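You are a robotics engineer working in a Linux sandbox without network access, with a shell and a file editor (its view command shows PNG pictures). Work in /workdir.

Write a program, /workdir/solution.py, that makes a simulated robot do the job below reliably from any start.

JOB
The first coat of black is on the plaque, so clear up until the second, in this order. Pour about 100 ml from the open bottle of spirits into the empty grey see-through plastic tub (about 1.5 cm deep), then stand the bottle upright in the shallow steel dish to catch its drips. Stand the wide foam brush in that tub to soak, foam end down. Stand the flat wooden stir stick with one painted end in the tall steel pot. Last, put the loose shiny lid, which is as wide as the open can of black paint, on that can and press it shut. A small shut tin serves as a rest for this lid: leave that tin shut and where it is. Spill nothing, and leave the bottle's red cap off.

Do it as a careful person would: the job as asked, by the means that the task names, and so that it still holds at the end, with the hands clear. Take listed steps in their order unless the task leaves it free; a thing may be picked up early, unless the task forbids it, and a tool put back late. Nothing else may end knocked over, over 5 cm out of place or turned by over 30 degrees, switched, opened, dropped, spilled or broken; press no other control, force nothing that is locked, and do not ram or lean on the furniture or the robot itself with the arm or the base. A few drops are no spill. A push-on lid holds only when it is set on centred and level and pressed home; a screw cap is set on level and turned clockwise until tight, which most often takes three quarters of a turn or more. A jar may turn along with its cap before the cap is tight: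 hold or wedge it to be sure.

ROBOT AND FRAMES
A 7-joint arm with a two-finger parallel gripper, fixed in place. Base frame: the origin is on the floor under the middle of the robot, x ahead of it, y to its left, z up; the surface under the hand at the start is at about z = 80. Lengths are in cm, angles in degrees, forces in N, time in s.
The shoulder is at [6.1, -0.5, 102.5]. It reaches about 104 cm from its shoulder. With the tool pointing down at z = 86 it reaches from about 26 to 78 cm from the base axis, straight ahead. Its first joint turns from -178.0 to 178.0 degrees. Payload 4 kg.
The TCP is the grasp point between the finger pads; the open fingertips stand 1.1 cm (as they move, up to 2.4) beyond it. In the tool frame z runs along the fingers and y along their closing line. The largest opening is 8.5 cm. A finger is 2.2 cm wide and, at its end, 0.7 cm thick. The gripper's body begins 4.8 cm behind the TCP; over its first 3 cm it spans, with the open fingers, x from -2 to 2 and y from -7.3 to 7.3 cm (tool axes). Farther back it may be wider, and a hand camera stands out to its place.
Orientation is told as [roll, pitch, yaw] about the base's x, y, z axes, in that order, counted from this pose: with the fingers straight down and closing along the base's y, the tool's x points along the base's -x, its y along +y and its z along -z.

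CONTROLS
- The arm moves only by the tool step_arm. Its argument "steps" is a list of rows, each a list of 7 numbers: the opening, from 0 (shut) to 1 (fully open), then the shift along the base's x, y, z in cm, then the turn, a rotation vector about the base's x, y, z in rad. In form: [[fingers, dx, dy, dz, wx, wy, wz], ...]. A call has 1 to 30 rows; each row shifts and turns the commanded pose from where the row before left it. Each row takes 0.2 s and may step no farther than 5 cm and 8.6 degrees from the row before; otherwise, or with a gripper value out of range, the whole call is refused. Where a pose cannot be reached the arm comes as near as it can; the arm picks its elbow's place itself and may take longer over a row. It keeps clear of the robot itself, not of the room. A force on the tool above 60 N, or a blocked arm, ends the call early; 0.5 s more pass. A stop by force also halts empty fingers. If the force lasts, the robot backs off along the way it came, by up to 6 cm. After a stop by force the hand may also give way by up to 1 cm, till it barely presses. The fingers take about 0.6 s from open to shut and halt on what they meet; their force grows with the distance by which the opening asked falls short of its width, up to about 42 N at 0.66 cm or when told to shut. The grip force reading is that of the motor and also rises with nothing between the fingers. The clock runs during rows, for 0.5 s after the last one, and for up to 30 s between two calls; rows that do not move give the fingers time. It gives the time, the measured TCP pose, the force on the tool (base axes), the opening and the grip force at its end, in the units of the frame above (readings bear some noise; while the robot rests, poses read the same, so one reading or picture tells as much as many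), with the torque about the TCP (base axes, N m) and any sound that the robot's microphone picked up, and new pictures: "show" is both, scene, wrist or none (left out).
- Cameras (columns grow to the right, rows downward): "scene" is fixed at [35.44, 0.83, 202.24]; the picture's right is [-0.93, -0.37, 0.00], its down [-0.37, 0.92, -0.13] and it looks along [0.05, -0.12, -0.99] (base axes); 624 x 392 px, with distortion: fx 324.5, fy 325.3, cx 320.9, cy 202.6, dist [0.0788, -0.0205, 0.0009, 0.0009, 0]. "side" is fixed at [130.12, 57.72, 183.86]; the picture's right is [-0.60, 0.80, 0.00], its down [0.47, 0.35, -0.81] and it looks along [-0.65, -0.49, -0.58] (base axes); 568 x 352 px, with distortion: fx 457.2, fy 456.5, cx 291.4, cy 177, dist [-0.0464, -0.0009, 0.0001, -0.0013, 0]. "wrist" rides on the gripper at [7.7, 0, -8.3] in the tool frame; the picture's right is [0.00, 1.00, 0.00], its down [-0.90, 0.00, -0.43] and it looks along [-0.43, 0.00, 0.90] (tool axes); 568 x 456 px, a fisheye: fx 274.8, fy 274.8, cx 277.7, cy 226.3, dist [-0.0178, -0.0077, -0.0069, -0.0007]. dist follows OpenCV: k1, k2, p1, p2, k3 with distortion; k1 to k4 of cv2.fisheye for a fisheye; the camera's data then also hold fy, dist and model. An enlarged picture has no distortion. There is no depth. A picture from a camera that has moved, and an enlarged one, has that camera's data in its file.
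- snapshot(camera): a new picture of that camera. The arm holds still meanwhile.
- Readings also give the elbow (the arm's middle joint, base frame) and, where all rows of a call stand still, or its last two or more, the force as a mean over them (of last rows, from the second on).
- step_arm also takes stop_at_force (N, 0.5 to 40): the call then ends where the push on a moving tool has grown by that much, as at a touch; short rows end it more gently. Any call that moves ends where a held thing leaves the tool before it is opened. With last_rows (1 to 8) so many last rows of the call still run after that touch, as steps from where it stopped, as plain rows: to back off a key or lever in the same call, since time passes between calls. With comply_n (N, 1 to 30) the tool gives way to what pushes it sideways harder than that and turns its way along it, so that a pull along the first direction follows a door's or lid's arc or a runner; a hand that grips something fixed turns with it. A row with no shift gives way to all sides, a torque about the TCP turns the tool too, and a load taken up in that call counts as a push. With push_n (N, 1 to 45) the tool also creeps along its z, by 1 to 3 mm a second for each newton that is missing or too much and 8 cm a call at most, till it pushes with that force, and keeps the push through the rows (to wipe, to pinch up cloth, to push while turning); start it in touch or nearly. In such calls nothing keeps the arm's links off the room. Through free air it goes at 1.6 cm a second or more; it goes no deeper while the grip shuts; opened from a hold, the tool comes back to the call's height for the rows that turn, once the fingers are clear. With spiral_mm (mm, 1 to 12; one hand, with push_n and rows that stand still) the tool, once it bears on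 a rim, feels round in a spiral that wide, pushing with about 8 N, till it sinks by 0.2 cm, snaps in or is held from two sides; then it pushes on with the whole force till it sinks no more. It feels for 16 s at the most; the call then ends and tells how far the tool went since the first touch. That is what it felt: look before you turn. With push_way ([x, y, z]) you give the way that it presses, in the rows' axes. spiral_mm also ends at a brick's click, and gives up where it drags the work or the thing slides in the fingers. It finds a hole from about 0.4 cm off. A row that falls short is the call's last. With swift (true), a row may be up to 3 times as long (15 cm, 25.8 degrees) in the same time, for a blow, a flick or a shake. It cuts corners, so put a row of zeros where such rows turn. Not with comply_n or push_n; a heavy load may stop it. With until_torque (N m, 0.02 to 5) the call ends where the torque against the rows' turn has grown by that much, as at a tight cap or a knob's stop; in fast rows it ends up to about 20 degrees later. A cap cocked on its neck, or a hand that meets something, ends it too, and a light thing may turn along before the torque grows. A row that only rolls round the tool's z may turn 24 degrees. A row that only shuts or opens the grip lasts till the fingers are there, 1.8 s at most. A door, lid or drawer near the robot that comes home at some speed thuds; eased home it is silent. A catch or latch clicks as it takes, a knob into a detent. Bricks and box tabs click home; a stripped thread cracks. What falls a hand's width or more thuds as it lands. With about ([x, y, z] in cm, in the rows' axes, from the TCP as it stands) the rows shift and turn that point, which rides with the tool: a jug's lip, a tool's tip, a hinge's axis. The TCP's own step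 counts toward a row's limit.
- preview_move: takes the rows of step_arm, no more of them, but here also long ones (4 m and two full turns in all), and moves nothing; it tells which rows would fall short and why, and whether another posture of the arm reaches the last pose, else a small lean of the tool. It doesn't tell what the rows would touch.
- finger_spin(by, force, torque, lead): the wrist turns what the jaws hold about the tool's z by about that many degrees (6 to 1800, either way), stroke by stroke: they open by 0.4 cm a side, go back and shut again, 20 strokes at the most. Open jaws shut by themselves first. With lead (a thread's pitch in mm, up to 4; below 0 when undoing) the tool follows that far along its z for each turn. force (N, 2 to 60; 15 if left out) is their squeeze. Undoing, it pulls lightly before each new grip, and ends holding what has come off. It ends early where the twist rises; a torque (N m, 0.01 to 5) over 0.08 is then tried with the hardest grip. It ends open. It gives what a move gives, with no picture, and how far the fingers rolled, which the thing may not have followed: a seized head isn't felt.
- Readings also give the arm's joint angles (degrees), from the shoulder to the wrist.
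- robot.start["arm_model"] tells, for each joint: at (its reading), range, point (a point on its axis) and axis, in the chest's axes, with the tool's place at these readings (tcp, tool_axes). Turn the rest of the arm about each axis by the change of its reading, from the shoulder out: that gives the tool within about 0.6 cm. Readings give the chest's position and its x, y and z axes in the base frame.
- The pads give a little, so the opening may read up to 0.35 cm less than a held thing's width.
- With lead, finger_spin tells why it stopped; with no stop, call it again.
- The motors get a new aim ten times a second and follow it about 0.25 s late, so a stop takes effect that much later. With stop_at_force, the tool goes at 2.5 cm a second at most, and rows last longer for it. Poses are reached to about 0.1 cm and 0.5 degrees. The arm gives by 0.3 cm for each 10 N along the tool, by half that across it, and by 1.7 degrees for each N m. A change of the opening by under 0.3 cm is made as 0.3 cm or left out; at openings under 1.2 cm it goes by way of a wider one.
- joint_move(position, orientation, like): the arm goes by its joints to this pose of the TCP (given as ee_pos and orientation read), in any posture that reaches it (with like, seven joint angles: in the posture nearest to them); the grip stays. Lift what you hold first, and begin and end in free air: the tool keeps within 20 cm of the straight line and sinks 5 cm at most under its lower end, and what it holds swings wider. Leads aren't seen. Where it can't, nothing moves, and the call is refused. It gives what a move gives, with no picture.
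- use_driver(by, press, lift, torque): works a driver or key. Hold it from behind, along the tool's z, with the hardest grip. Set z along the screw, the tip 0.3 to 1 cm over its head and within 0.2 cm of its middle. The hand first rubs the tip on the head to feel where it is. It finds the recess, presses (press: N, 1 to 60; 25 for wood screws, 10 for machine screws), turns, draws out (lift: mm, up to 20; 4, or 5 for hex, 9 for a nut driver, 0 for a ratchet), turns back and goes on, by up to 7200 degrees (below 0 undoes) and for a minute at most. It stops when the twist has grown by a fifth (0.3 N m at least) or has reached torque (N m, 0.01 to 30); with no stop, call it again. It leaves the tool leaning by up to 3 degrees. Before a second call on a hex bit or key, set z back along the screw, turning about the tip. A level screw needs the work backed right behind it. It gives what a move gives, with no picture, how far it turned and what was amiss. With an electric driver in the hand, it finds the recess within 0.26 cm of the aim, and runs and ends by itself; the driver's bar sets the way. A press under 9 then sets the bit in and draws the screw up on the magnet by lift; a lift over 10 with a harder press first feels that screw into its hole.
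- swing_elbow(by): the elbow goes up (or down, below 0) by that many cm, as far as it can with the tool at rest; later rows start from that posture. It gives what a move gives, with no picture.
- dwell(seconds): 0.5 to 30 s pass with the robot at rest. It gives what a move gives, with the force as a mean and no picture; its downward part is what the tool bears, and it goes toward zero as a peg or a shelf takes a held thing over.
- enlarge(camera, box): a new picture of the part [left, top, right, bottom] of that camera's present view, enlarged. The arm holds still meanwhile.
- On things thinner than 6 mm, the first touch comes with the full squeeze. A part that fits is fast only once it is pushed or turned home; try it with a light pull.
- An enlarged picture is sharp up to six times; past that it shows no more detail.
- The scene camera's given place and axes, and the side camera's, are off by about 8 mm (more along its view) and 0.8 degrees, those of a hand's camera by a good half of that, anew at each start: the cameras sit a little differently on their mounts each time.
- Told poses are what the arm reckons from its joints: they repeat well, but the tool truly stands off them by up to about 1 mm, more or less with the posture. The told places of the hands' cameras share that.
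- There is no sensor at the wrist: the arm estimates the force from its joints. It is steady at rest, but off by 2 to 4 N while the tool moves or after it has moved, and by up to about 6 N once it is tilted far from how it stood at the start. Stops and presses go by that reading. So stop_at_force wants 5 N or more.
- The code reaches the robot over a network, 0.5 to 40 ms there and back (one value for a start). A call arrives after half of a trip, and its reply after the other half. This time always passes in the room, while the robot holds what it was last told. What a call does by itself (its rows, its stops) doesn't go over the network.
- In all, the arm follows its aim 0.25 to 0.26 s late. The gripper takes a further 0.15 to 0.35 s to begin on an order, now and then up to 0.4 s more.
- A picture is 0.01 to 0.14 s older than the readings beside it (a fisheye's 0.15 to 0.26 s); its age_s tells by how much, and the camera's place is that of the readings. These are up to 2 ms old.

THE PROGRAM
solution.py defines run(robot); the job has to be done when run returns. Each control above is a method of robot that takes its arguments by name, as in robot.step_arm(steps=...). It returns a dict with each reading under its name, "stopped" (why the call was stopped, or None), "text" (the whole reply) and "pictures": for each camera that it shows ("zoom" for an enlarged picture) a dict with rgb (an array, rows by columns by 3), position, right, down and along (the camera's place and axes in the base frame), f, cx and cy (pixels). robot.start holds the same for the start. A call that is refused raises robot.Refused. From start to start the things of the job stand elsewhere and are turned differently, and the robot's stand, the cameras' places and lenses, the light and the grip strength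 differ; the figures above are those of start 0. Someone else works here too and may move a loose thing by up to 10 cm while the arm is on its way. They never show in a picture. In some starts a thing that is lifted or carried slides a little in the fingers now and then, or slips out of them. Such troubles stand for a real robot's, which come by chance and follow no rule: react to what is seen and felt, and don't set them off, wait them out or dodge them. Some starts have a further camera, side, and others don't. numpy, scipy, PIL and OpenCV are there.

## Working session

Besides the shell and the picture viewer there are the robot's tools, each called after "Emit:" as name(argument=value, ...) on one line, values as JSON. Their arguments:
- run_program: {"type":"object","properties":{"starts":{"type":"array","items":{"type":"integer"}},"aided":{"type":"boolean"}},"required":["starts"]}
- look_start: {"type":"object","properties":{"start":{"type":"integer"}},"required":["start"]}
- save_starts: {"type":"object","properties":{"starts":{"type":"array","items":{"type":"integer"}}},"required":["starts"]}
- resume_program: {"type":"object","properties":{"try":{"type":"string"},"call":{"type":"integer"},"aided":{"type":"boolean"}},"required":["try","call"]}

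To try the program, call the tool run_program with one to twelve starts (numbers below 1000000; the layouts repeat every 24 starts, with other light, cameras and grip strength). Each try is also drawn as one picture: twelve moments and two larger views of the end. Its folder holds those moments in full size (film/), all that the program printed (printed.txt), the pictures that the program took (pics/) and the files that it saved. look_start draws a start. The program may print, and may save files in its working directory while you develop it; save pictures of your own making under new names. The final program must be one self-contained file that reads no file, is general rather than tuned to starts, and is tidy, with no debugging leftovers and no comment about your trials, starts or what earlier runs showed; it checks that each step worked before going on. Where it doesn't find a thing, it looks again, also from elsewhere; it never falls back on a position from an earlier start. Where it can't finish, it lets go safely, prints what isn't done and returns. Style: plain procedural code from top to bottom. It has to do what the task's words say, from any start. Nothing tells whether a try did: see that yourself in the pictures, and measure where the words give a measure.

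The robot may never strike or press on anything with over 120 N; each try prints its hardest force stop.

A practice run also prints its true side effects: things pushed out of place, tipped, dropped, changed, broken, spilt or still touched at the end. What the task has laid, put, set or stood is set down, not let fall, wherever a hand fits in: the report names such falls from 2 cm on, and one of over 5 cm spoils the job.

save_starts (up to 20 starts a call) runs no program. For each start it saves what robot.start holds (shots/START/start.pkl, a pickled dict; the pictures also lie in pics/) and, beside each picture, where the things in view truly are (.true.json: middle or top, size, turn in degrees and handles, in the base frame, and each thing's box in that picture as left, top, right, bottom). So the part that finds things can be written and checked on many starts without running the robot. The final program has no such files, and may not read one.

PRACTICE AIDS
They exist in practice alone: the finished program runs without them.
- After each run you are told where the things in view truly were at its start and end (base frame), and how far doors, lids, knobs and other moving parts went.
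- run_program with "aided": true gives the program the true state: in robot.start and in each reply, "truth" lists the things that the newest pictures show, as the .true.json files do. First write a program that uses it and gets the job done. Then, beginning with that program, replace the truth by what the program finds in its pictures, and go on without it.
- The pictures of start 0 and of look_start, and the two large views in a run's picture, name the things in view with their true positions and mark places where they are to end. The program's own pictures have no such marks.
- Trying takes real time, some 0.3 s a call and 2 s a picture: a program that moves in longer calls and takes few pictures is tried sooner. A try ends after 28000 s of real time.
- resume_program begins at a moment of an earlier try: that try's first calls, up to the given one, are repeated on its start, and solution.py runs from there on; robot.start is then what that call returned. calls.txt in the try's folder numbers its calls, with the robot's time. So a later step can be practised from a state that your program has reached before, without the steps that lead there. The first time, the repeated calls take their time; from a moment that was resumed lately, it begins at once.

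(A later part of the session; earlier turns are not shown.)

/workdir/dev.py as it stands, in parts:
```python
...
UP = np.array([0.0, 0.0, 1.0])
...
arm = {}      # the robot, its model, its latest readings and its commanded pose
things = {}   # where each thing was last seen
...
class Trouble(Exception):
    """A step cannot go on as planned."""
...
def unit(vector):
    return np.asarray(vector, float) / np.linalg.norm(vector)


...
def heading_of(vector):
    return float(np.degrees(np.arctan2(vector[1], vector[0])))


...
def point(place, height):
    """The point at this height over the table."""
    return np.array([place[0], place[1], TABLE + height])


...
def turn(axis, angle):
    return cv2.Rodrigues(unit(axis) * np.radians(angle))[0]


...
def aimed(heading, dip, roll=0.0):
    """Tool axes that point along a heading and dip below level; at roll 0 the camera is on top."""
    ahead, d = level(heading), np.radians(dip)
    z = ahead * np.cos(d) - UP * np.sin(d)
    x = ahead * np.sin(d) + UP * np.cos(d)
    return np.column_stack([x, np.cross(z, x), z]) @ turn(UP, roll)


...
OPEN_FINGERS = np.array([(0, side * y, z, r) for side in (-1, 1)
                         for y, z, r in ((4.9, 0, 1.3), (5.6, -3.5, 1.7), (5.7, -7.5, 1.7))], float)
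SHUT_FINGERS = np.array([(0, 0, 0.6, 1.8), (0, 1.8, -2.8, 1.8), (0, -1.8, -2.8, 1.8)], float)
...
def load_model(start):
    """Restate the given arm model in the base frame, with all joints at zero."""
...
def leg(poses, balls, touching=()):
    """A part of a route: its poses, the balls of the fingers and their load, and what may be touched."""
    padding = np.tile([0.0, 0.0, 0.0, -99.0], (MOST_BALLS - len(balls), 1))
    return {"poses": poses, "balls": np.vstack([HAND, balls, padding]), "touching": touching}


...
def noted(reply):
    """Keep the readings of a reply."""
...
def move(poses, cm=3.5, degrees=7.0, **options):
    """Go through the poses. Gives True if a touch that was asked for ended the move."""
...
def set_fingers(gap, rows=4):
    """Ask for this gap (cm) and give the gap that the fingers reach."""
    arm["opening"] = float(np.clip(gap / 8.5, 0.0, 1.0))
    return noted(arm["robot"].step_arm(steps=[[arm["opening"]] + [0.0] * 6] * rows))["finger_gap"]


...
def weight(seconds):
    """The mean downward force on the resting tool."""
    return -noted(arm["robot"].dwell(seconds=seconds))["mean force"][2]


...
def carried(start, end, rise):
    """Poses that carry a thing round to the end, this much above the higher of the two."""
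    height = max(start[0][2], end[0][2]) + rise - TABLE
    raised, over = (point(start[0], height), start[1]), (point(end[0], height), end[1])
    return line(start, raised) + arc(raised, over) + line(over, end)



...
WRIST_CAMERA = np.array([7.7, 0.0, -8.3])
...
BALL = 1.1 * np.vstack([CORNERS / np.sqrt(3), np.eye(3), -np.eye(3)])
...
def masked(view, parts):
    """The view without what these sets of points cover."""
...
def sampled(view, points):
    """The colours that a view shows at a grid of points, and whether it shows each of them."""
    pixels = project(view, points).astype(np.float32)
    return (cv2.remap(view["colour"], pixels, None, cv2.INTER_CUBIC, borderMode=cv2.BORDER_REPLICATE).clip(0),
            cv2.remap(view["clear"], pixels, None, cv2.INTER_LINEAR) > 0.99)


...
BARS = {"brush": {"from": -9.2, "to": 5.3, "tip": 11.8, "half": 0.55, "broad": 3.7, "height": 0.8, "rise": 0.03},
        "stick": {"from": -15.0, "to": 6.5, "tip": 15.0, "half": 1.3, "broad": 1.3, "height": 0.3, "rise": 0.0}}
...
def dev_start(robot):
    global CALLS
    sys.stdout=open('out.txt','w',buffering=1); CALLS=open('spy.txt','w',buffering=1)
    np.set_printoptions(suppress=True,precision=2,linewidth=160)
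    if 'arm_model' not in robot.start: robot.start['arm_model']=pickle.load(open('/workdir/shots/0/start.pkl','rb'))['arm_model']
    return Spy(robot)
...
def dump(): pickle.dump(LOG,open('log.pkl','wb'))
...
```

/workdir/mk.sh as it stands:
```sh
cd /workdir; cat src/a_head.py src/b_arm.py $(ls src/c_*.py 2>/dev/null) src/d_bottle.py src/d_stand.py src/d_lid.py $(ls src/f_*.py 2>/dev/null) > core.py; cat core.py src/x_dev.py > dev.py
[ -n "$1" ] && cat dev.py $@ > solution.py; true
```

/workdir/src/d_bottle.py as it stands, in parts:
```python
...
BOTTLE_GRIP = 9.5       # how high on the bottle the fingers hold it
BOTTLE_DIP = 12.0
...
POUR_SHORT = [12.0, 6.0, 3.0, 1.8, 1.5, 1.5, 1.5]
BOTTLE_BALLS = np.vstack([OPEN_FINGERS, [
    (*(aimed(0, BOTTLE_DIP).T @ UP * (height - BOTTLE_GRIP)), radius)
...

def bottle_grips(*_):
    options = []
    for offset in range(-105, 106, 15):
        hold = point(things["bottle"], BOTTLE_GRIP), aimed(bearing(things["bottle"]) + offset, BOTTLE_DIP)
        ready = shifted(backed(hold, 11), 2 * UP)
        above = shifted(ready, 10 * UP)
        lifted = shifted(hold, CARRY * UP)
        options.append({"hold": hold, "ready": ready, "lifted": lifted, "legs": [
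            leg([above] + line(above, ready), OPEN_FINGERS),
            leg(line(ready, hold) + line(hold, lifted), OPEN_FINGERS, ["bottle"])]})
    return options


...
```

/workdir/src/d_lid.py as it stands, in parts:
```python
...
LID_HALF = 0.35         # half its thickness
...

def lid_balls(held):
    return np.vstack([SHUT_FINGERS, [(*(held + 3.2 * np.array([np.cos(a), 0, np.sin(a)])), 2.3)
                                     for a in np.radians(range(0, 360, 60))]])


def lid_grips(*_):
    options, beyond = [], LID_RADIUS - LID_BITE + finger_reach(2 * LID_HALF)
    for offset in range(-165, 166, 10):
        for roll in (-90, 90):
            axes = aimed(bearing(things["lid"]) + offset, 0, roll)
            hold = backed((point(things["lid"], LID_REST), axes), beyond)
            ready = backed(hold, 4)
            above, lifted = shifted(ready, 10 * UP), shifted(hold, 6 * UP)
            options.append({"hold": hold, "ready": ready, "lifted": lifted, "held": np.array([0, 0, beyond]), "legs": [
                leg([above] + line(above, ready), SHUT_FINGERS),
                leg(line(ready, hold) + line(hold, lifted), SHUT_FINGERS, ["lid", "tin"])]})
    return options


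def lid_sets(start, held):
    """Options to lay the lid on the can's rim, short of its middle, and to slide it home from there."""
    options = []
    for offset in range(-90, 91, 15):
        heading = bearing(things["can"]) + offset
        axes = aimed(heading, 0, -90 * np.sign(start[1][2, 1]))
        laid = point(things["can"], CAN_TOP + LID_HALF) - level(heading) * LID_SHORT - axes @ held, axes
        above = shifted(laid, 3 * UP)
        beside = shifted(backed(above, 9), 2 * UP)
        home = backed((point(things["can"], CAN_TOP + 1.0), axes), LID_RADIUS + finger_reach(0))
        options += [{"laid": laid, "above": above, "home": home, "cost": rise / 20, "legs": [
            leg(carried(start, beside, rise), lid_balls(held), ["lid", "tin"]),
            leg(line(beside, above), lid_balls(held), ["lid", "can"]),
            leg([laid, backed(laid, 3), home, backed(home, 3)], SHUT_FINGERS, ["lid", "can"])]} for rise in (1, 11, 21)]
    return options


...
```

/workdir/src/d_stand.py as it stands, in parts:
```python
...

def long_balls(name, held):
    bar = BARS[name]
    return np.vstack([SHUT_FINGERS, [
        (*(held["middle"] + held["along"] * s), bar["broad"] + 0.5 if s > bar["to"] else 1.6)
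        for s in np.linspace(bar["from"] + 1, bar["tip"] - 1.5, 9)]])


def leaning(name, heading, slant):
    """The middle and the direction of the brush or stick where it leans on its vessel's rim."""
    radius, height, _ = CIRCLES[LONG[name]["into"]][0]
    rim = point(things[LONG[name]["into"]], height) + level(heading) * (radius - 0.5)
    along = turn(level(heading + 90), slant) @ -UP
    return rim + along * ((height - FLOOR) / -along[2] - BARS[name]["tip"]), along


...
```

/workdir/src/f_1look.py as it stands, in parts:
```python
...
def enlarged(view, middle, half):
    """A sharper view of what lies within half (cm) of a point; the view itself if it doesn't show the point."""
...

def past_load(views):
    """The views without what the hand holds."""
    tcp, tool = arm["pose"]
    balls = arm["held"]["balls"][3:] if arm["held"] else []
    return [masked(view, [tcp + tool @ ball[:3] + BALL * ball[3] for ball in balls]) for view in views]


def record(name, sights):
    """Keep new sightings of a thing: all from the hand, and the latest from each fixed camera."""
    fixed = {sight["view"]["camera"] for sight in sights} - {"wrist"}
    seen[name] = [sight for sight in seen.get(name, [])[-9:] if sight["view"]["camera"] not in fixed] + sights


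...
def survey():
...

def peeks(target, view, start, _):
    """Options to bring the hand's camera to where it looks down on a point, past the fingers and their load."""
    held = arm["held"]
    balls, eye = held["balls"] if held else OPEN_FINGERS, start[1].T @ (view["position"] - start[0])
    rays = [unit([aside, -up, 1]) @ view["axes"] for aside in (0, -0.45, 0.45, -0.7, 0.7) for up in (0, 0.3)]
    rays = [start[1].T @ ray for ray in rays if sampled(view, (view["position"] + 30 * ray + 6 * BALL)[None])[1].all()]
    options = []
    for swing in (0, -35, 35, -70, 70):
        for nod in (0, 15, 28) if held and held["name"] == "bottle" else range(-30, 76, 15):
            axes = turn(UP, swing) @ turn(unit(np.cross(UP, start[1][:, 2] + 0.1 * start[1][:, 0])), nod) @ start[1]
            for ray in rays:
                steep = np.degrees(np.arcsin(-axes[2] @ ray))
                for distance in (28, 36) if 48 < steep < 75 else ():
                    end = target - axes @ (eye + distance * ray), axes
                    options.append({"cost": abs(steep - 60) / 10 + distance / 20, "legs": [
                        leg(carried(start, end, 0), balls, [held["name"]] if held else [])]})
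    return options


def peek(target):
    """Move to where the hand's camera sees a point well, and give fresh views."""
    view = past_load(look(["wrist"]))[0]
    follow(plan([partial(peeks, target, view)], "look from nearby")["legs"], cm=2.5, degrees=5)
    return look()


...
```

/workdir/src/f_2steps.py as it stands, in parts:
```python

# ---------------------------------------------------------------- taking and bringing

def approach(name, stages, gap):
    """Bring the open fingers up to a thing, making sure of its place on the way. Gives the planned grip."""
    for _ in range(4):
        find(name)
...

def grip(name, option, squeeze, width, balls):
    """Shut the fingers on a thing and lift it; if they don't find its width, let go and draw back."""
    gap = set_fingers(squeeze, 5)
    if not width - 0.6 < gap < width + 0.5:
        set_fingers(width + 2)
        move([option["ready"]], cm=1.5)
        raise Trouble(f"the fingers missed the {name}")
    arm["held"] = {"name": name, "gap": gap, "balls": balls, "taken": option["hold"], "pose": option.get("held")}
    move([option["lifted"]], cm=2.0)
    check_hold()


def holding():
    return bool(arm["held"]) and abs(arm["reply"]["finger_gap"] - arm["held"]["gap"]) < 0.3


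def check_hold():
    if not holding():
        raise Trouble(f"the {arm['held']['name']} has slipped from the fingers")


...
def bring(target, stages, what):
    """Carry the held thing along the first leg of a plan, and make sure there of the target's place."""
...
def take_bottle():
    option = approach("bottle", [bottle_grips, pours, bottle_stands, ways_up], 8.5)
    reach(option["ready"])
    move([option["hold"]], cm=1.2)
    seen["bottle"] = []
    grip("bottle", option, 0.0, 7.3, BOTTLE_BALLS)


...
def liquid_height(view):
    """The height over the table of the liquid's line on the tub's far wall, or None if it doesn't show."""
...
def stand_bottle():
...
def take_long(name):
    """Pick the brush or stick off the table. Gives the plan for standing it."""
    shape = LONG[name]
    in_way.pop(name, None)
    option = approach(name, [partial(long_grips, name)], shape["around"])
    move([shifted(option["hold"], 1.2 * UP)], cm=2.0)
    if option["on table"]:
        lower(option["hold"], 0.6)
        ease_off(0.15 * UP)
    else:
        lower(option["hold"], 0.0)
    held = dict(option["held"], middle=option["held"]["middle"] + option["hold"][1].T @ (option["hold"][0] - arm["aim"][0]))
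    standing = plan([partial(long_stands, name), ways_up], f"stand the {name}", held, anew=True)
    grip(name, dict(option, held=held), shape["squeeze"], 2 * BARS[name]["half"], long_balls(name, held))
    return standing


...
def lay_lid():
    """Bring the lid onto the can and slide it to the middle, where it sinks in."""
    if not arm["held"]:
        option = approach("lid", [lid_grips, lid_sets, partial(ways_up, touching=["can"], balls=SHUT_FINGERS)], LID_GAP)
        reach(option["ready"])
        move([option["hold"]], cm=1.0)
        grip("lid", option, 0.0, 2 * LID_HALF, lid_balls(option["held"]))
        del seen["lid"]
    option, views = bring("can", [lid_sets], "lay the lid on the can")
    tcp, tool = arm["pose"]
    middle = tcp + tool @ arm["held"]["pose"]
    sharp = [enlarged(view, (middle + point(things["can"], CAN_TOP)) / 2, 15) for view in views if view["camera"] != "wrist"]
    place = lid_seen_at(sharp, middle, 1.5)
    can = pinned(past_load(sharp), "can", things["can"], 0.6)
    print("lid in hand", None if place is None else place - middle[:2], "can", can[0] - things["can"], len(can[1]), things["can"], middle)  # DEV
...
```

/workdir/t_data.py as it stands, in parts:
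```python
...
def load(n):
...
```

View /tmp/m.png

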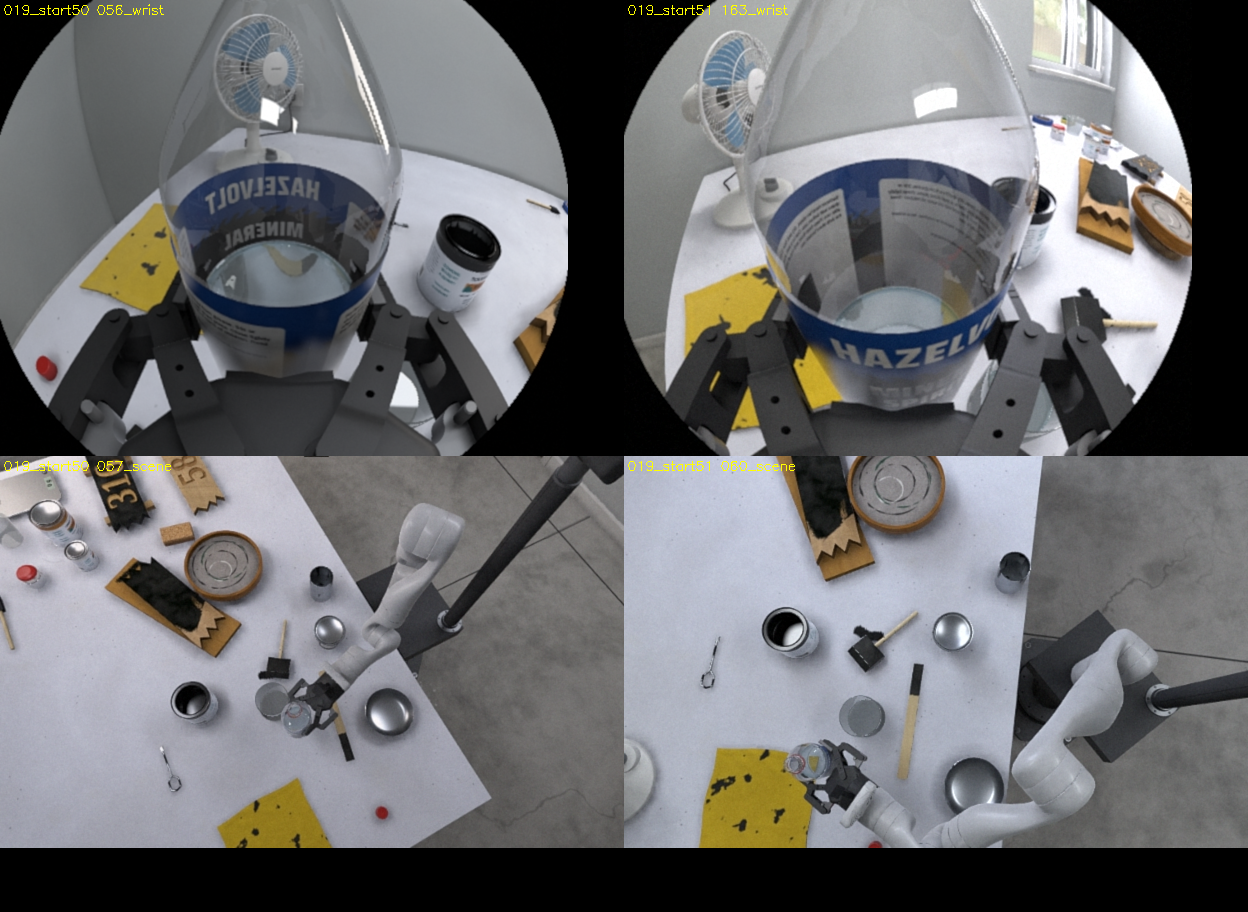

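```bash
cd /workdir
python - <<'E'
p='src/f_1look.py'; s=open(p).read()
a=s.index('def past_load'); b=s.index('def record')
s=s[:a]+'''def past_load(views):
    """The views without what the hand holds."""
    tcp, tool = arm["pose"]
    balls = arm["held"]["load"] if arm["held"] else []
    return [masked(view, [tcp + tool @ ball[:3] + BALL * (ball[3] - 0.5) for ball in balls]) for view in views]


'''+s[b:]
a=s.index('def peeks'); b=s.index('def peek(')
s=s[:a]+'''def peeks(target, slope, view, start, _):
    """Options to bring the hand's camera to where it looks down on a point, past the fingers and their load."""
    held = arm["held"]
    rays = [unit([aside, -up, 1]) @ view["axes"] for aside in (0, -0.5, 0.5, -0.95, 0.95) for up in (0.05, 0.35)]
    rays = [start[1].T @ ray for ray in rays if sampled(view, (view["position"] + 30 * ray + 4 * BALL)[None])[1].all()]
    if held and held["name"] == "bottle":
        stances = [aimed(heading_of(start[1][:, 2]), BOTTLE_DIP + nod, roll) for nod in (0, 12, 24) for roll in (0, -20, 20, -38, 38)]
    else:
        sideways = unit(np.cross(UP, start[1][:, 2] + 0.1 * start[1][:, 0]))
        stances = [turn(sideways, nod) @ start[1] for nod in range(-30, 76, 15)]
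    options = []
    for axes, ray in [(turn(UP, swing) @ stance, ray) for swing in (0, -35, 35, -70, 70) for stance in stances for ray in rays]:
        miss = abs(np.degrees(np.arcsin(-axes[2] @ ray)) - slope)
        for distance in (28, 36) if miss < 9 else ():
            end = target - axes @ (WRIST_CAMERA + distance * ray), axes
            options.append({"cost": miss / 8 + distance / 20, "legs": [
                leg(carried(start, end, 0), loaded_fingers(), [held["name"]] if held else [])]})
    return options


'''+s[b:]
s=s.replace('def peek(target):','def peek(target, slope=58):').replace('partial(peeks, target, view)','partial(peeks, target, slope, view)')
s=s.replace('''def past_load''','''def loaded_fingers():
    """The balls that cover the fingers and what they hold."""
    held = arm["held"]
    return np.vstack([OPEN_FINGERS if held["gap"] > 4 else SHUT_FINGERS, held["load"]]) if held else OPEN_FINGERS


def past_load''')
open(p,'w').write(s)

p='src/d_bottle.py'; s=open(p).read()
a=s.index('BOTTLE_BALLS ='); b=s.index('\n\n\ndef bottle_grips')
s=s[:a]+'''BOTTLE_LOAD = np.array([(*(aimed(0, BOTTLE_DIP).T @ UP * (height - BOTTLE_GRIP)), radius) for height, radius
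                        in ((3.0, 4.3), (6.5, 4.2), (10.5, 4.2), (14.5, 4.0), (19, 2.8), (23, 1.9))])
BOTTLE_BALLS = np.vstack([OPEN_FINGERS, BOTTLE_LOAD])'''+s[b:]
open(p,'w').write(s)

p='src/d_stand.py'; s=open(p).read()
a=s.index('def long_balls'); b=s.index('def leaning')
s=s[:a]+'''def long_load(name, held):
    bar = BARS[name]
    return np.array([(*(held["middle"] + held["along"] * s), bar["broad"] + 0.5 if s > bar["to"] else 1.6)
                     for s in np.linspace(bar["from"] + 1, bar["tip"] - 1.5, 9)])


'''+s[b:]
s=s.replace('long_balls(name, held)','np.vstack([SHUT_FINGERS, long_load(name, held)])')
open(p,'w').write(s)

p='src/d_lid.py'; s=open(p).read()
a=s.index('def lid_balls'); b=s.index('def lid_grips')
s=s[:a]+'''def lid_load(held):
    return np.array([(*(held + 3.2 * np.array([np.cos(a), 0, np.sin(a)])), 2.3) for a in np.radians(range(0, 360, 60))])


'''+s[b:]
s=s.replace('''from there."""
    options = []''','''from there."""
    options, balls = [], np.vstack([SHUT_FINGERS, lid_load(held)])''').replace('lid_balls(held)','balls')
open(p,'w').write(s)

p='src/f_2steps.py'; s=open(p).read()
a=s.index('def grip('); b=s.index('def holding')
s=s[:a]+'''def grip(name, option, squeezes, width, load):
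    """Shut the fingers on a thing, step by step till they hold it firmly, and lift it.

    If they don't find its width, they let go and draw back.
    """
    for squeeze in squeezes:
        gap = set_fingers(squeeze, 5)
        if arm["reply"]["gripper_force"] > FIRM:
            break
    if not width - 0.6 < gap < width + 0.5 or arm["reply"]["gripper_force"] < 3:
        set_fingers(min(width + 2, 8.5))
        move([option["ready"]], cm=1.5)
        raise Trouble(f"the fingers missed the {name}")
    arm["held"] = {"name": name, "gap": gap, "load": load, "taken": option["hold"], "pose": option.get("held")}
    move([option["lifted"]], cm=2.0)
    check_hold()


'''+s[b:]
s=s.replace('''# ---------------------------------------------------------------- taking and bringing
''','''# ---------------------------------------------------------------- taking and bringing

FIRM = 17.5   # N; a grip that holds the bottle and is far from crushing it

''')
s=s.replace('grip("bottle", option, 0.0, 7.3, BOTTLE_BALLS)','grip("bottle", option, (6.95, 6.63, 6.31), 7.2, BOTTLE_LOAD)')
s=s.replace('shape["squeeze"], 2 * BARS[name]["half"], long_balls(name, held))','[shape["squeeze"]], 2 * BARS[name]["half"], long_load(name, held))')
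s=s.replace('grip("lid", option, 0.0, 2 * LID_HALF, lid_balls(option["held"]))','grip("lid", option, [0.0], 2 * LID_HALF, lid_load(option["held"]))')
s=s.replace('arm["held"]["balls"]','loaded_fingers()').replace('held["balls"]','loaded_fingers()')
open(p,'w').write(s)
E
grep -n '"balls"\|long_balls\|lid_balls' src/[def]_*.py
cat > src/e12.py <<'E'
def run(robot):
    import traceback
    robot=dev_start(robot); D={'pour':[],'views':[]}
    try:
        arm.update(robot=robot, held=None, opening=1.0, cameras=["wrist"] + [c for c in ("scene", "side") if c in robot.start["pictures"]])
        load_model(robot.start); noted(robot.start); arm["aim"]=arm["pose"]
        rng=np.random.default_rng(int(abs(robot.start['pictures']['scene']['position'][0])*100))
        step=rng.choice([1.5,2,3,4]); goal=rng.choice([.4,.6,.8,1.0])
        survey(); take_bottle(); print('grip',arm['reply']['finger_gap'],arm['reply']['gripper_force'],step,goal)
        option = bring("tub", [pours, bottle_stands, ways_up], "pour")[0]
        pose_at = partial(pour_pose, option["heading"], option["side"])
        move([pose_at(t) for t in np.linspace(0, 64, 10)], cm=1.5, degrees=3)
        tilt=64; total=0
        while total<goal and tilt<104:
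            W=[]
            while len(W)<4 or (len(W)<22 and (W[1]-W[3]>.05 or total>.15)):
                W.append(weight(0.5)); r=arm['reply']; D['pour'].append((tilt,r['time_s'],*r['mean force'],*r['ft_torque']))
            if len(W)>4: total+=(W[1]-W[-1])*1.4
            print(tilt,np.round(np.array(W)-W[1],2))
            if total<goal:
                tilt+=step if tilt>=76 else 4
                move([pose_at(tilt)],degrees=4)
        move([pose_at(t) for t in np.linspace(tilt - 6, 0, 10)], cm=2.0, degrees=6)
        for slope in (58,47,36):
            try:
                V=peek(point(things['tub'],4),slope); z=past_load([enlarged(V[0],point(things['tub'],4),9)])[0]
                D['views'].append((slope,z)); print(slope,liquid_height(z))
            except Trouble as e: print(slope,e)
        D['things']=dict(things); D['mounts']=mounts
        stand_bottle()
        for slope in (58,):
            V=peek(point(things['tub'],4),slope); z=past_load([enlarged(V[0],point(things['tub'],4),9)])[0]
            D['views'].append((slope,z)); print(slope,liquid_height(z))
    except Exception: print(traceback.format_exc()[-1500:])
    pickle.dump(D,open('data.pkl','wb'))
E
sh mk.sh src/e12.py; python -c "import solution"
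```

```text
(no output)
```

Emit:
run_program(starts=[52,53,54,55,56,57,58,59])

```text
start 52: the program ran to its end; ended at 237 s after 198 calls; force stops 0; side effects: none; picture: runs/020_start52/film.png
truly, at the start (base frame, cm): spirits bottle middle [77.7, -8.4, 92.1], turned 46.0 degrees; rinsing tub middle [60.3, -27.4, 84.7], turned 48.0 degrees; dish top [52.5, 12.8, 80.4], turned 60.0 degrees; wide foam brush middle [42.3, -36.1, 80.8], turned 22.0 degrees; stir stick middle [53.7, -10.6, 80.2], turned -136.0 degrees; brush pot middle [1.3, -39.6, 85.2], turned -170.0 degrees; black enamel can middle [58.7, -48.1, 85.4], turned -13.0 degrees; black enamel can lid middle [26.9, -26.9, 87.9], turned -135.0 degrees; small enamel tin middle [26.9, -26.9, 83.5], turned -135.0 degrees; wide foam brush head middle [50.1, -33.0, 81.1]
truly, at the end (base frame, cm): spirits bottle middle [52.5, 12.8, 92.5], turned 38.0 degrees; rinsing tub middle [60.3, -27.4, 84.7], turned 48.0 degrees; dish top [52.5, 12.8, 80.4], turned 60.0 degrees; wide foam brush middle [42.3, -36.1, 80.8], turned 22.0 degrees; stir stick middle [53.7, -10.6, 80.2], turned -136.0 degrees; brush pot middle [1.3, -39.6, 85.2], turned -170.0 degrees; black enamel can middle [58.7, -48.1, 85.4], turned -13.0 degrees; lid middle [74.2, 3.5, 81.1], turned -135.0 degrees; wide foam brush head middle [50.1, -33.0, 81.1]; steel parts dish middle [52.5, 12.8, 82.0], turned 60.0 degrees; dust rag middle [90.9, -22.5, 80.3], its own corners [[89.7, -3.4, 80.3], [72.4, -22.8, 80.4], [91.8, -40.6, 80.3], [109.1, -21.2, 80.4]], 100% lying open; black enamel can lid middle [26.9, -26.9, 87.9], turned -135.0 degrees
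truly, parts that move: left table drawer slides from 0 (shut) to 320 (open) mm: 0 at the start, 0 to 0 on the way, 0 at the end

start 53: the program ran to its end; ended at 242 s after 200 calls; force stops 0; side effects: none; picture: runs/020_start53/film.png
truly, at the start (base frame, cm): spirits bottle middle [60.5, -26.8, 92.1], turned 147.0 degrees; rinsing tub middle [50.1, -35.1, 84.7], turned -95.0 degrees; dish top [53.0, 14.2, 80.4], turned -121.0 degrees; wide foam brush middle [25.0, -44.6, 80.8], turned -166.0 degrees; stir stick middle [45.3, -19.8, 80.2], turned -135.0 degrees; brush pot middle [4.6, -49.1, 85.2], turned -72.0 degrees; black enamel can middle [57.4, -63.3, 85.4], turned 53.0 degrees; black enamel can lid middle [23.3, -30.4, 87.9], turned -135.0 degrees; small enamel tin middle [23.3, -30.4, 83.5], turned -135.0 degrees; wide foam brush head middle [16.9, -46.6, 81.1]
truly, at the end (base frame, cm): spirits bottle middle [53.2, 14.2, 92.5], turned -155.0 degrees; rinsing tub middle [50.1, -35.1, 84.7], turned -95.0 degrees; dish top [53.0, 14.2, 80.4], turned -121.0 degrees; wide foam brush middle [25.0, -44.6, 80.8], turned -166.0 degrees; stir stick middle [45.3, -19.8, 80.2], turned -135.0 degrees; brush pot middle [4.6, -49.1, 85.2], turned -72.0 degrees; black enamel can middle [57.4, -63.3, 85.4], turned 53.0 degrees; lid middle [70.7, 0.0, 81.1], turned -135.0 degrees; dust rag middle [87.3, -26.0, 80.3], its own corners [[86.2, -6.9, 80.3], [68.9, -26.3, 80.4], [88.2, -44.1, 80.3], [105.6, -24.7, 80.4]], 100% lying open; black enamel can lid middle [23.3, -30.4, 87.9], turned -135.0 degrees
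truly, parts that move: desk fan speed dial turns from 0 (shut) to 120 (open) degrees: 0 at the start, 0 to 0 on the way, 0 at the end; left table drawer slides from 0 (shut) to 320 (open) mm: 0 at the start, 0 to 0 on the way, 0 at the end

start 54: the program ran to its end; ended at 212 s after 175 calls; force stops 0; side effects: none; picture: runs/020_start54/film.png
truly, at the start (base frame, cm): spirits bottle middle [57.6, -25.4, 92.1], turned 134.0 degrees; rinsing tub middle [46.9, -31.3, 84.7], turned -20.0 degrees; dish top [57.6, 2.8, 80.4], turned 49.0 degrees; wide foam brush middle [23.0, -53.4, 80.8], turned 29.0 degrees; stir stick middle [33.1, -32.0, 80.2], turned 140.0 degrees; brush pot middle [5.2, -43.4, 85.2], turned 22.0 degrees; black enamel can middle [59.7, -63.6, 85.4], turned -64.0 degrees; steel parts dish middle [57.6, 2.8, 82.0], turned 49.0 degrees; black enamel can lid middle [19.8, -33.9, 87.9], turned -135.0 degrees; lid middle [67.2, -3.5, 81.1], turned -135.0 degrees; small enamel tin middle [19.8, -33.9, 83.5], turned -135.0 degrees
truly, at the end (base frame, cm): spirits bottle middle [57.6, 2.9, 92.5], turned -167.0 degrees; rinsing tub middle [46.9, -31.3, 84.7], turned -20.0 degrees; wide foam brush middle [23.0, -53.4, 80.8], turned 29.0 degrees; stir stick middle [33.1, -32.0, 80.2], turned 140.0 degrees; brush pot middle [5.2, -43.4, 85.2], turned 22.0 degrees; black enamel can middle [59.7, -63.6, 85.4], turned -64.0 degrees; lid middle [67.2, -3.5, 81.1], turned -135.0 degrees; dust rag middle [83.8, -29.5, 80.3], its own corners [[82.7, -10.5, 80.3], [65.3, -29.9, 80.4], [84.7, -47.6, 80.3], [102.0, -28.3, 80.4]], 100% lying open; steel parts dish middle [57.6, 2.8, 82.0], turned 49.0 degrees

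start 55: the program ran to its end; ended at 232 s after 186 calls; force stops 0; side effects: none; picture: runs/020_start55/film.png
truly, at the start (base frame, cm): spirits bottle middle [64.8, -13.0, 92.1], turned 39.0 degrees; rinsing tub middle [56.9, -26.6, 84.7], turned -76.0 degrees; dish top [47.7, 6.4, 80.4], turned 97.0 degrees; wide foam brush middle [20.7, -53.0, 80.8], turned -168.0 degrees; stir stick middle [41.2, -25.7, 80.2], turned -134.0 degrees; brush pot middle [4.7, -31.5, 85.2], turned -72.0 degrees; black enamel can middle [49.4, -53.8, 85.4], turned -121.0 degrees; black enamel can lid middle [23.3, -30.4, 87.9], turned -135.0 degrees; steel parts dish middle [47.7, 6.4, 82.0], turned 97.0 degrees; small enamel tin middle [23.3, -30.4, 83.5], turned -135.0 degrees
truly, at the end (base frame, cm): spirits bottle middle [47.8, 6.5, 92.5], turned 53.0 degrees; rinsing tub middle [56.9, -26.6, 84.7], turned -76.0 degrees; dish top [47.7, 6.4, 80.4], turned 97.0 degrees; wide foam brush middle [20.7, -53.0, 80.8], turned -168.0 degrees; stir stick middle [41.2, -25.7, 80.2], turned -134.0 degrees; brush pot middle [4.7, -31.5, 85.2], turned -72.0 degrees; black enamel can middle [49.4, -53.8, 85.4], turned -121.0 degrees; lid middle [70.7, 0.0, 81.1], turned -135.0 degrees; steel parts dish middle [47.7, 6.4, 82.0], turned 97.0 degrees; dust rag middle [87.3, -26.0, 80.3], its own corners [[86.2, -6.9, 80.3], [68.9, -26.3, 80.4], [88.2, -44.1, 80.3], [105.6, -24.7, 80.4]], 100% lying open

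start 56: the program ran to its end; ended at 238 s after 195 calls; force stops 0; side effects: none; picture: runs/020_start56/film.png
truly, at the start (base frame, cm): spirits bottle middle [69.0, -12.0, 92.1], turned -135.0 degrees; rinsing tub middle [58.3, -25.1, 84.7], turned 16.0 degrees; dish top [49.6, 12.7, 80.4], turned -158.0 degrees; wide foam brush middle [36.8, -40.6, 80.8], turned -163.0 degrees; stir stick middle [48.8, -16.3, 80.2], turned -135.0 degrees; brush pot middle [9.3, -33.9, 85.2], turned -19.0 degrees; black enamel can middle [71.8, -51.4, 85.4], turned 1.0 degrees; black enamel can lid middle [26.9, -26.9, 87.9], turned -135.0 degrees; small enamel tin middle [26.9, -26.9, 83.5], turned -135.0 degrees; wide foam brush head middle [28.8, -43.1, 81.1]
truly, at the end (base frame, cm): spirits bottle middle [49.5, 12.6, 92.5], turned -122.0 degrees; rinsing tub middle [58.3, -25.1, 84.7], turned 16.0 degrees; dish top [49.6, 12.7, 80.4], turned -158.0 degrees; wide foam brush middle [36.8, -40.6, 80.8], turned -163.0 degrees; stir stick middle [48.8, -16.3, 80.2], turned -135.0 degrees; brush pot middle [9.3, -33.9, 85.2], turned -19.0 degrees; black enamel can middle [71.8, -51.4, 85.4], turned 1.0 degrees; lid middle [74.2, 3.5, 81.1], turned -135.0 degrees; steel parts dish middle [49.6, 12.7, 82.0], turned -158.0 degrees; dust rag middle [90.9, -22.5, 80.3], its own corners [[89.7, -3.4, 80.3], [72.4, -22.8, 80.4], [91.8, -40.6, 80.3], [109.1, -21.2, 80.4]], 100% lying open
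truly, parts that move: left table drawer slides from 0 (shut) to 320 (open) mm: 0 at the start, 0 to 0 on the way, 0 at the end

start 57: the program ran to its end; ended at 232 s after 195 calls; force stops 0; side effects: none; picture: runs/020_start57/film.png
truly, at the start (base frame, cm): spirits bottle middle [60.8, -28.0, 92.1], turned -126.0 degrees; rinsing tub middle [48.1, -38.2, 84.7], turned -46.0 degrees; dish top [40.4, -2.3, 80.4], turned 102.0 degrees; wide foam brush middle [33.1, -50.4, 80.8], turned 33.0 degrees; stir stick middle [48.8, -18.8, 80.2], turned 52.0 degrees; brush pot middle [-0.3, -35.7, 85.2], turned -108.0 degrees; black enamel can middle [53.8, -52.7, 85.4], turned 109.0 degrees; black enamel can lid middle [23.3, -30.4, 87.9], turned -135.0 degrees; small enamel tin middle [23.3, -30.4, 83.5], turned -135.0 degrees; wide foam brush head middle [40.1, -45.8, 81.2]; steel parts dish middle [40.4, -2.3, 82.0], turned 102.0 degrees
truly, at the end (base frame, cm): spirits bottle middle [40.5, -2.2, 92.5], turned -117.0 degrees; rinsing tub middle [48.1, -38.2, 84.7], turned -46.0 degrees; dish top [40.4, -2.3, 80.4], turned 102.0 degrees; wide foam brush middle [33.1, -50.4, 80.8], turned 33.0 degrees; stir stick middle [48.8, -18.8, 80.2], turned 52.0 degrees; brush pot middle [-0.3, -35.7, 85.2], turned -108.0 degrees; black enamel can middle [53.8, -52.7, 85.4], turned 109.0 degrees; wide foam brush head middle [40.1, -45.8, 81.2]; lid middle [70.7, 0.0, 81.1], turned -135.0 degrees; dust rag middle [87.3, -26.0, 80.3], its own corners [[86.2, -6.9, 80.3], [68.9, -26.3, 80.4], [88.2, -44.1, 80.3], [105.6, -24.7, 80.4]], 100% lying open; steel parts dish middle [40.4, -2.3, 82.0], turned 102.0 degrees; black enamel can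 lid middle [23.3, -30.4, 87.9], turned -135.0 degrees; small enamel tin middle [23.3, -30.4, 83.5], turned -135.0 degrees

start 58: the program ran to its end; ended at 257 s after 208 calls; force stops 0; side effects: none; picture: runs/020_start58/film.png
truly, at the start (base frame, cm): spirits bottle middle [59.4, 39.5, 92.1], turned -84.0 degrees; rinsing tub middle [66.9, 20.0, 84.7], turned -85.0 degrees; dish top [25.8, 48.5, 80.4], turned -4.0 degrees; wide foam brush middle [59.4, -8.3, 80.8], turned -20.0 degrees; stir stick middle [49.3, 17.9, 80.2], turned 103.0 degrees; brush pot middle [34.8, -39.3, 85.2], turned -34.0 degrees; black enamel can middle [76.2, 0.8, 85.4], turned 80.0 degrees; black enamel can lid middle [38.0, -5.0, 87.9], turned -90.0 degrees; small enamel tin middle [38.0, -5.0, 83.5], turned -90.0 degrees
truly, at the end (base frame, cm): spirits bottle middle [25.3, 48.1, 92.5], turned -23.0 degrees; rinsing tub middle [66.9, 20.0, 84.7], turned -85.0 degrees; dish top [25.8, 48.5, 80.4], turned -4.0 degrees; wide foam brush middle [59.4, -8.3, 80.8], turned -20.0 degrees; stir stick middle [49.3, 17.9, 80.2], turned 103.0 degrees; brush pot middle [34.8, -39.3, 85.2], turned -34.0 degrees; black enamel can middle [76.2, 0.8, 85.4], turned 80.0 degrees; black enamel can lid middle [38.0, -5.0, 87.9], turned -90.0 degrees; small enamel tin middle [38.0, -5.0, 83.5], turned -90.0 degrees; wide foam brush head middle [67.3, -11.1, 81.1]; lid middle [50.0, 50.0, 81.1], turned -90.0 degrees; dust rag middle [80.2, 43.3, 80.3], its own corners [[65.9, 56.0, 80.3], [67.3, 30.0, 80.4], [93.6, 31.2, 80.3], [92.1, 57.1, 80.4]], 100% lying open

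start 59: the program ran to its end; ended at 254 s after 204 calls; force stops 0; side effects: spilled 110 ml or g; spirits is still touched; something was spilt; picture: runs/020_start59/film.png
truly, at the start (base frame, cm): spirits bottle middle [63.9, -15.2, 92.1], turned 78.0 degrees; rinsing tub middle [50.0, -34.1, 84.7], turned -94.0 degrees; dish top [42.5, 5.6, 80.4], turned -31.0 degrees; wide foam brush middle [28.1, -44.4, 80.8], turned -169.0 degrees; stir stick middle [45.3, -19.8, 80.2], turned -135.0 degrees; brush pot middle [4.0, -31.0, 85.2], turned 35.0 degrees; black enamel can middle [57.9, -60.3, 85.4], turned 123.0 degrees; steel parts dish middle [42.5, 5.6, 82.0], turned -31.0 degrees; black enamel can lid middle [23.3, -30.4, 87.9], turned -135.0 degrees
truly, at the end (base frame, cm): spirits bottle middle [42.0, 6.4, 102.1], turned 82.0 degrees; rinsing tub middle [50.0, -34.1, 84.7], turned -94.0 degrees; dish top [42.5, 5.6, 80.4], turned -31.0 degrees; wide foam brush middle [28.1, -44.4, 80.8], turned -169.0 degrees; stir stick middle [45.3, -19.8, 80.2], turned -135.0 degrees; brush pot middle [4.0, -31.0, 85.2], turned 35.0 degrees; black enamel can middle [57.9, -60.3, 85.4], turned 123.0 degrees; steel parts dish middle [42.5, 5.6, 82.0], turned -31.0 degrees; lid middle [70.7, 0.0, 81.1], turned -135.0 degrees; black enamel can lid middle [23.3, -30.4, 87.9], turned -135.0 degrees; small enamel tin middle [23.3, -30.4, 83.5], turned -135.0 degrees
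```

```bash
cd /workdir/runs; for s in 52 53 54 55 56 57 58 59; do echo == $s; grep -v "^  level" 020_start$s/out.txt | awk 'NF>6 || !/^[0-9.]+ \[/' | tr -s ' ' | cut -c1-200 | tail -14; done; tail -22 020_start59/spy.txt | cut -c1-330
```

```text
== 52
grip 7.08 23.4 1.5 0.4
88.0 [ 0.08 0. -0.04 -0.06 -0.1 -0.11 -0.14 -0.15 -0.19 -0.21 -0.2 -0.24 -0.26 -0.26 -0.25 -0.23 -0.25 -0.24 -0.23 -0.2 -0.22 -0.23]
89.5 [ 0.06 0. -0.05 -0.09 -0.13 -0.14 -0.17 -0.19 -0.17 -0.19 -0.18 -0.16 -0.19 -0.22 -0.25 -0.25 -0.24 -0.27 -0.28 -0.28 -0.27 -0.27]
58 2.1
47 1.77
36 0.96
bottle stands 1.7974415150748286 [-0.05 0.18]
58 1.98
== 53
grip 7.13 19.2 4.0 0.8
80.0 [ 0.01 0. -0.04 -0.07 -0.1 -0.12 -0.1 -0.11 -0.12 -0.12 -0.11 -0.12 -0.14 -0.14 -0.13 -0.11 -0.1 -0.11 -0.09 -0.12 -0.11 -0.09]
92.0 [ 0.11 0. -0.11 -0.15 -0.23 -0.32 -0.31 -0.33 -0.35 -0.36 -0.36 -0.32 -0.3 -0.35 -0.4 -0.39 -0.37 -0.34 -0.41 -0.4 -0.4 -0.4 ]
96.0 [ 0.09 0. -0.11 -0.17 -0.2 -0.25 -0.28 -0.25 -0.26 -0.25 -0.28 -0.33 -0.35 -0.33 -0.33 -0.33 -0.35 -0.36 -0.39 -0.38 -0.41 -0.38]
58 3.33
47 3.2399999999999998
36 3.21
bottle stands 1.5434115639926909 [ 0.47 -0.23]
58 3.4499999999999997
== 54
grip 7.16 18.4 2.0 0.4
84.0 [ 0. 0. -0.01 0. ]
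90.0 [ 0.08 0. -0.06 -0.11 -0.16 -0.18 -0.23 -0.26 -0.28 -0.3 -0.28 -0.28 -0.3 -0.31 -0.3 -0.31 -0.31 -0.34 -0.35 -0.35 -0.33 -0.29]
58 1.3499999999999999
47 1.1099999999999999
36 2.9699999999999998
bottle stands 1.898107984804367 [-0.13 0.17]
58 1.17
== 55
grip 7.07 24.9 3.0 1.0
91.0 [ 0.13 0. -0.1 -0.17 -0.23 -0.28 -0.3 -0.34 -0.36 -0.38 -0.39 -0.41 -0.41 -0.4 -0.4 -0.42 -0.4 -0.42 -0.4 -0.44 -0.43 -0.45]
94.0 [ 0.09 0. -0.08 -0.16 -0.18 -0.25 -0.26 -0.3 -0.34 -0.37 -0.38 -0.4 -0.4 -0.42 -0.43 -0.44 -0.46 -0.44 -0.46 -0.46 -0.46 -0.49]
58 2.76
47 1.29
36 2.88
bottle stands 1.4695099642586555 [-0.1 0.08]
58 3.0
== 56
grip 7.0 25.3 2.0 0.6
88.0 [ 0.02 0. -0.01 0. ]
90.0 [ 0.06 0. -0.06 -0.1 -0.15 -0.18 -0.18 -0.19 -0.22 -0.24 -0.26 -0.27 -0.29 -0.29 -0.29 -0.29 -0.29 -0.31 -0.3 -0.29 -0.3 -0.33]
92.0 [ 0.06 0. -0.05 -0.09 -0.12 -0.18 -0.2 -0.23 -0.23 -0.25 -0.27 -0.26 -0.27 -0.25 -0.25 -0.25 -0.27 -0.28 -0.27 -0.28 -0.28 -0.28]
58 2.04
47 1.8599999999999999
36 1.89
bottle stands 1.6159231586270797 [ 0.21 -0.34]
58 2.01
== 57
grip 7.13 21.4 1.5 0.4
86.5 [ 0.06 0. -0.03 -0.08 -0.14 -0.16 -0.19 -0.21 -0.25 -0.26 -0.25 -0.24 -0.25 -0.26 -0.23 -0.23 -0.2 -0.21 -0.25 -0.24 -0.22 -0.24]
88.0 [ 0.04 0. -0.07 -0.1 -0.11 -0.16 -0.16 -0.21 -0.22 -0.22 -0.21 -0.21 -0.22 -0.21 -0.22 -0.24 -0.25 -0.25 -0.28 -0.27 -0.26 -0.3 ]
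58 3.3
47 1.7999999999999998
36 1.7999999999999998
bottle stands 1.5955476992249864 [ 0.23 -0.23]
58 1.8599999999999999
== 58
grip 7.15 21.8 1.5 0.6
83.5 [ 0. 0. -0.01 0. ]
88.0 [ 0.06 0. -0.05 -0.11 -0.12 -0.15 -0.19 -0.22 -0.22 -0.24 -0.24 -0.26 -0.27 -0.3 -0.27 -0.27 -0.3 -0.32 -0.32 -0.33 -0.35 -0.36]
89.5 [ 0.06 0. -0.05 -0.11 -0.15 -0.18 -0.19 -0.25 -0.25 -0.27 -0.27 -0.28 -0.28 -0.29 -0.32 -0.32 -0.31 -0.3 -0.29 -0.26 -0.28 -0.29]
58 1.92
47 1.68
36 1.71
bottle stands 1.1599239494333642 [-0.15 0.3 ]
58 1.7999999999999998
== 59
 stand_bottle()
 ~~~~~~~~~~~~^^
 File "solution.py", line 1472, in stand_bottle
 option = renewed(bring("dish", [bottle_stands, ways_up], "stand the bottle in the dish")[0], bottle_stands)
 ~~~~~^^^^^^^^^^^^^^^^^^^^^^^^^^^^^^^^^^^^^^^^^^^^^^^^^^^^^^^^^^^^^^^^^^
 File "solution.py", line 1371, in bring
 follow(option["legs"][:1], cm=2.5, degrees=5)
 ~~~~~~^^^^^^^^^^^^^^^^^^^^^^^^^^^^^^^^^^^^^^^
 File "solution.py", line 343, in follow
 return move([pose for part in legs for pose in part["poses"]], **options)
 File "solution.py", line 314, in move
 raise Trouble(f"a move ended early ({reply['stopped'] or 'out of reach'})")
<run_path>.Trouble: a move ended early (out of reach)

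172 dwell t=217.6 p=[66.21, -36.34, 94.08] o=[-90.2, -2.4, 4.2] F=[0.44, 0.22, -1.54] gap=7.04 g=17.0 q=[7, 69, 24, 75, -99, -68, -55]  
173 dwell t=218.6 p=[66.2, -36.34, 94.08] o=[-90.2, -2.4, 4.2] F=[0.39, 0.2, -1.56] gap=7.04 g=16.8 q=[7, 69, 24, 75, -99, -69, -55]  
174 dwell t=219.6 p=[66.21, -36.34, 94.08] o=[-90.2, -2.4, 4.2] F=[0.39, 0.22, -1.54] gap=7.04 g=17.3 q=[7, 69, 24, 75, -99, -68, -55]  
175 dwell t=220.6 p=[66.2, -36.34, 94.08] o=[-90.2, -2.4, 4.2] F=[0.38, 0.19, -1.52] gap=7.04 g=17.2 q=[7, 69, 24, 75, -99, -69, -55]  
176 dwell t=221.6 p=[66.2, -36.34, 94.08] o=[-90.2, -2.4, 4.2] F=[0.37, 0.22, -1.51] gap=7.04 g=16.8 q=[7, 69, 24, 75, -99, -69, -55]  
177 dwell t=222.6 p=[66.2, -36.34, 94.08] o=[-90.2, -2.4, 4.2] F=[0.37, 0.21, -1.52] gap=7.04 g=16.8 q=[7, 69, 24, 75, -99, -69, -55]  
178 dwell t=223.6 p=[66.21, -36.34, 94.08] o=[-90.2, -2.4, 4.2] F=[0.37, 0.17, -1.52] gap=7.04 g=16.9 q=[7, 69, 24, 75, -99, -69, -55]  
179 dwell t=224.6 p=[66.2, -36.34, 94.08] o=[-90.2, -2.4, 4.2] F=[0.37, 0.15, -1.56] gap=7.04 g=17.1 q=[7, 69, 24, 75, -99, -69, -55]  
180 dwell t=225.6 p=[66.2, -36.34, 94.08] o=[-90.2, -2.4, 4.2] F=[0.35, 0.14, -1.54] gap=7.04 g=16.8 q=[7, 69, 24, 75, -99, -69, -55]  
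181 dwell t=226.6 p=[66.2, -36.34, 94.08] o=[-90.2, -2.4, 4.2] F=[0.41, 0.17, -1.51] gap=7.04 g=17.0 q=[7, 69, 24, 75, -99, -68, -55]  
182 dwell t=227.6 p=[66.2, -36.34, 94.08] o=[-90.2, -2.4, 4.2] F=[0.4, 0.21, -1.54] gap=7.04 g=17.2 q=[7, 69, 24, 75, -99, -69, -55]  
183 dwell t=228.6 p=[66.21, -36.34, 94.08] o=[-90.2, -2.4, 4.2] F=[0.41, 0.22, -1.54] gap=7.04 g=17.1 q=[7, 69, 24, 75, -99, -68, -55]  
184 step_arm t=233.2 p=[61.91, -35.77, 101.98] o=[-0.6, 77.8, 81.4] F=[0.8, 1.4, -1.5] gap=7.04 g=14.3 q=[0, 55, 11, 70, -109, -79, 57]  
185 dwell t=234.2 p=[61.93, -35.76, 102.03] o=[1.6, 78.0, 83.6] F=[0.77, 0.98, -1.23] gap=7.04 g=13.9 q=[0, 56, 11, 70, -109, -79, 57]  
187 step_arm t=237.7 p=[65.88, -31.66, 99.11] o=[-53.6, 46.1, 19.9] F=[0.5, -0.2, -0.3] gap=7.04 g=14.2 q=[0, 57, 8, 58, -120, -80, 29]  
188 dwell t=238.7 p=[65.87, -31.67, 99.13] o=[-53.6, 46.1, 19.8] F=[0.38, -0.17, -0.28] gap=7.04 g=13.8 q=[0, 57, 8, 58, -120, -80, 29]  
193 dwell t=239.9 p=[65.87, -31.67, 99.12] o=[-53.6, 46.1, 19.8] F=[0.3, -0.16, -0.24] gap=7.04 g=14.3 q=[0, 57, 8, 58, -120, -80, 29]  
195 step_arm t=243.3 p=[62.5, -18.39, 95.67] o=[-53.9, 46.3, 54.8] F=[-1.1, 1.8, 0.6] gap=7.04 g=13.6 q=[15, 40, 9, 107, -91, -55, -1]  
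196 dwell t=244.3 p=[62.51, -18.42, 95.68] o=[-53.8, 46.3, 54.8] F=[-0.92, 1.69, 0.3] gap=7.04 g=14.3 q=[15, 40, 9, 107, -91, -55, -1]  
201 dwell t=245.5 p=[62.51, -18.42, 95.68] o=[-53.8, 46.3, 54.8] F=[-0.88, 1.69, 0.32] gap=7.04 g=14.3 q=[15, 40, 9, 107, -91, -55, -1]  
203 step_arm t=248.8 p=[62.77, -15.85, 90.97] o=[-39.4, 59.1, 73.3] F=[2.1, -1.0, 12.0] gap=7.01 g=13.1 q=[18, 47, 9, 107, -90, -57, 8]  
204 step_arm t=254.1 p=[42.27, 5.97, 101.22] o=[4.5, 77.2, 133.2] F=[1.5, -1.6, -1.4] gap=7.04 g=13.2 q=[55, 34, -6, 126, -113, -88, 19]  
```

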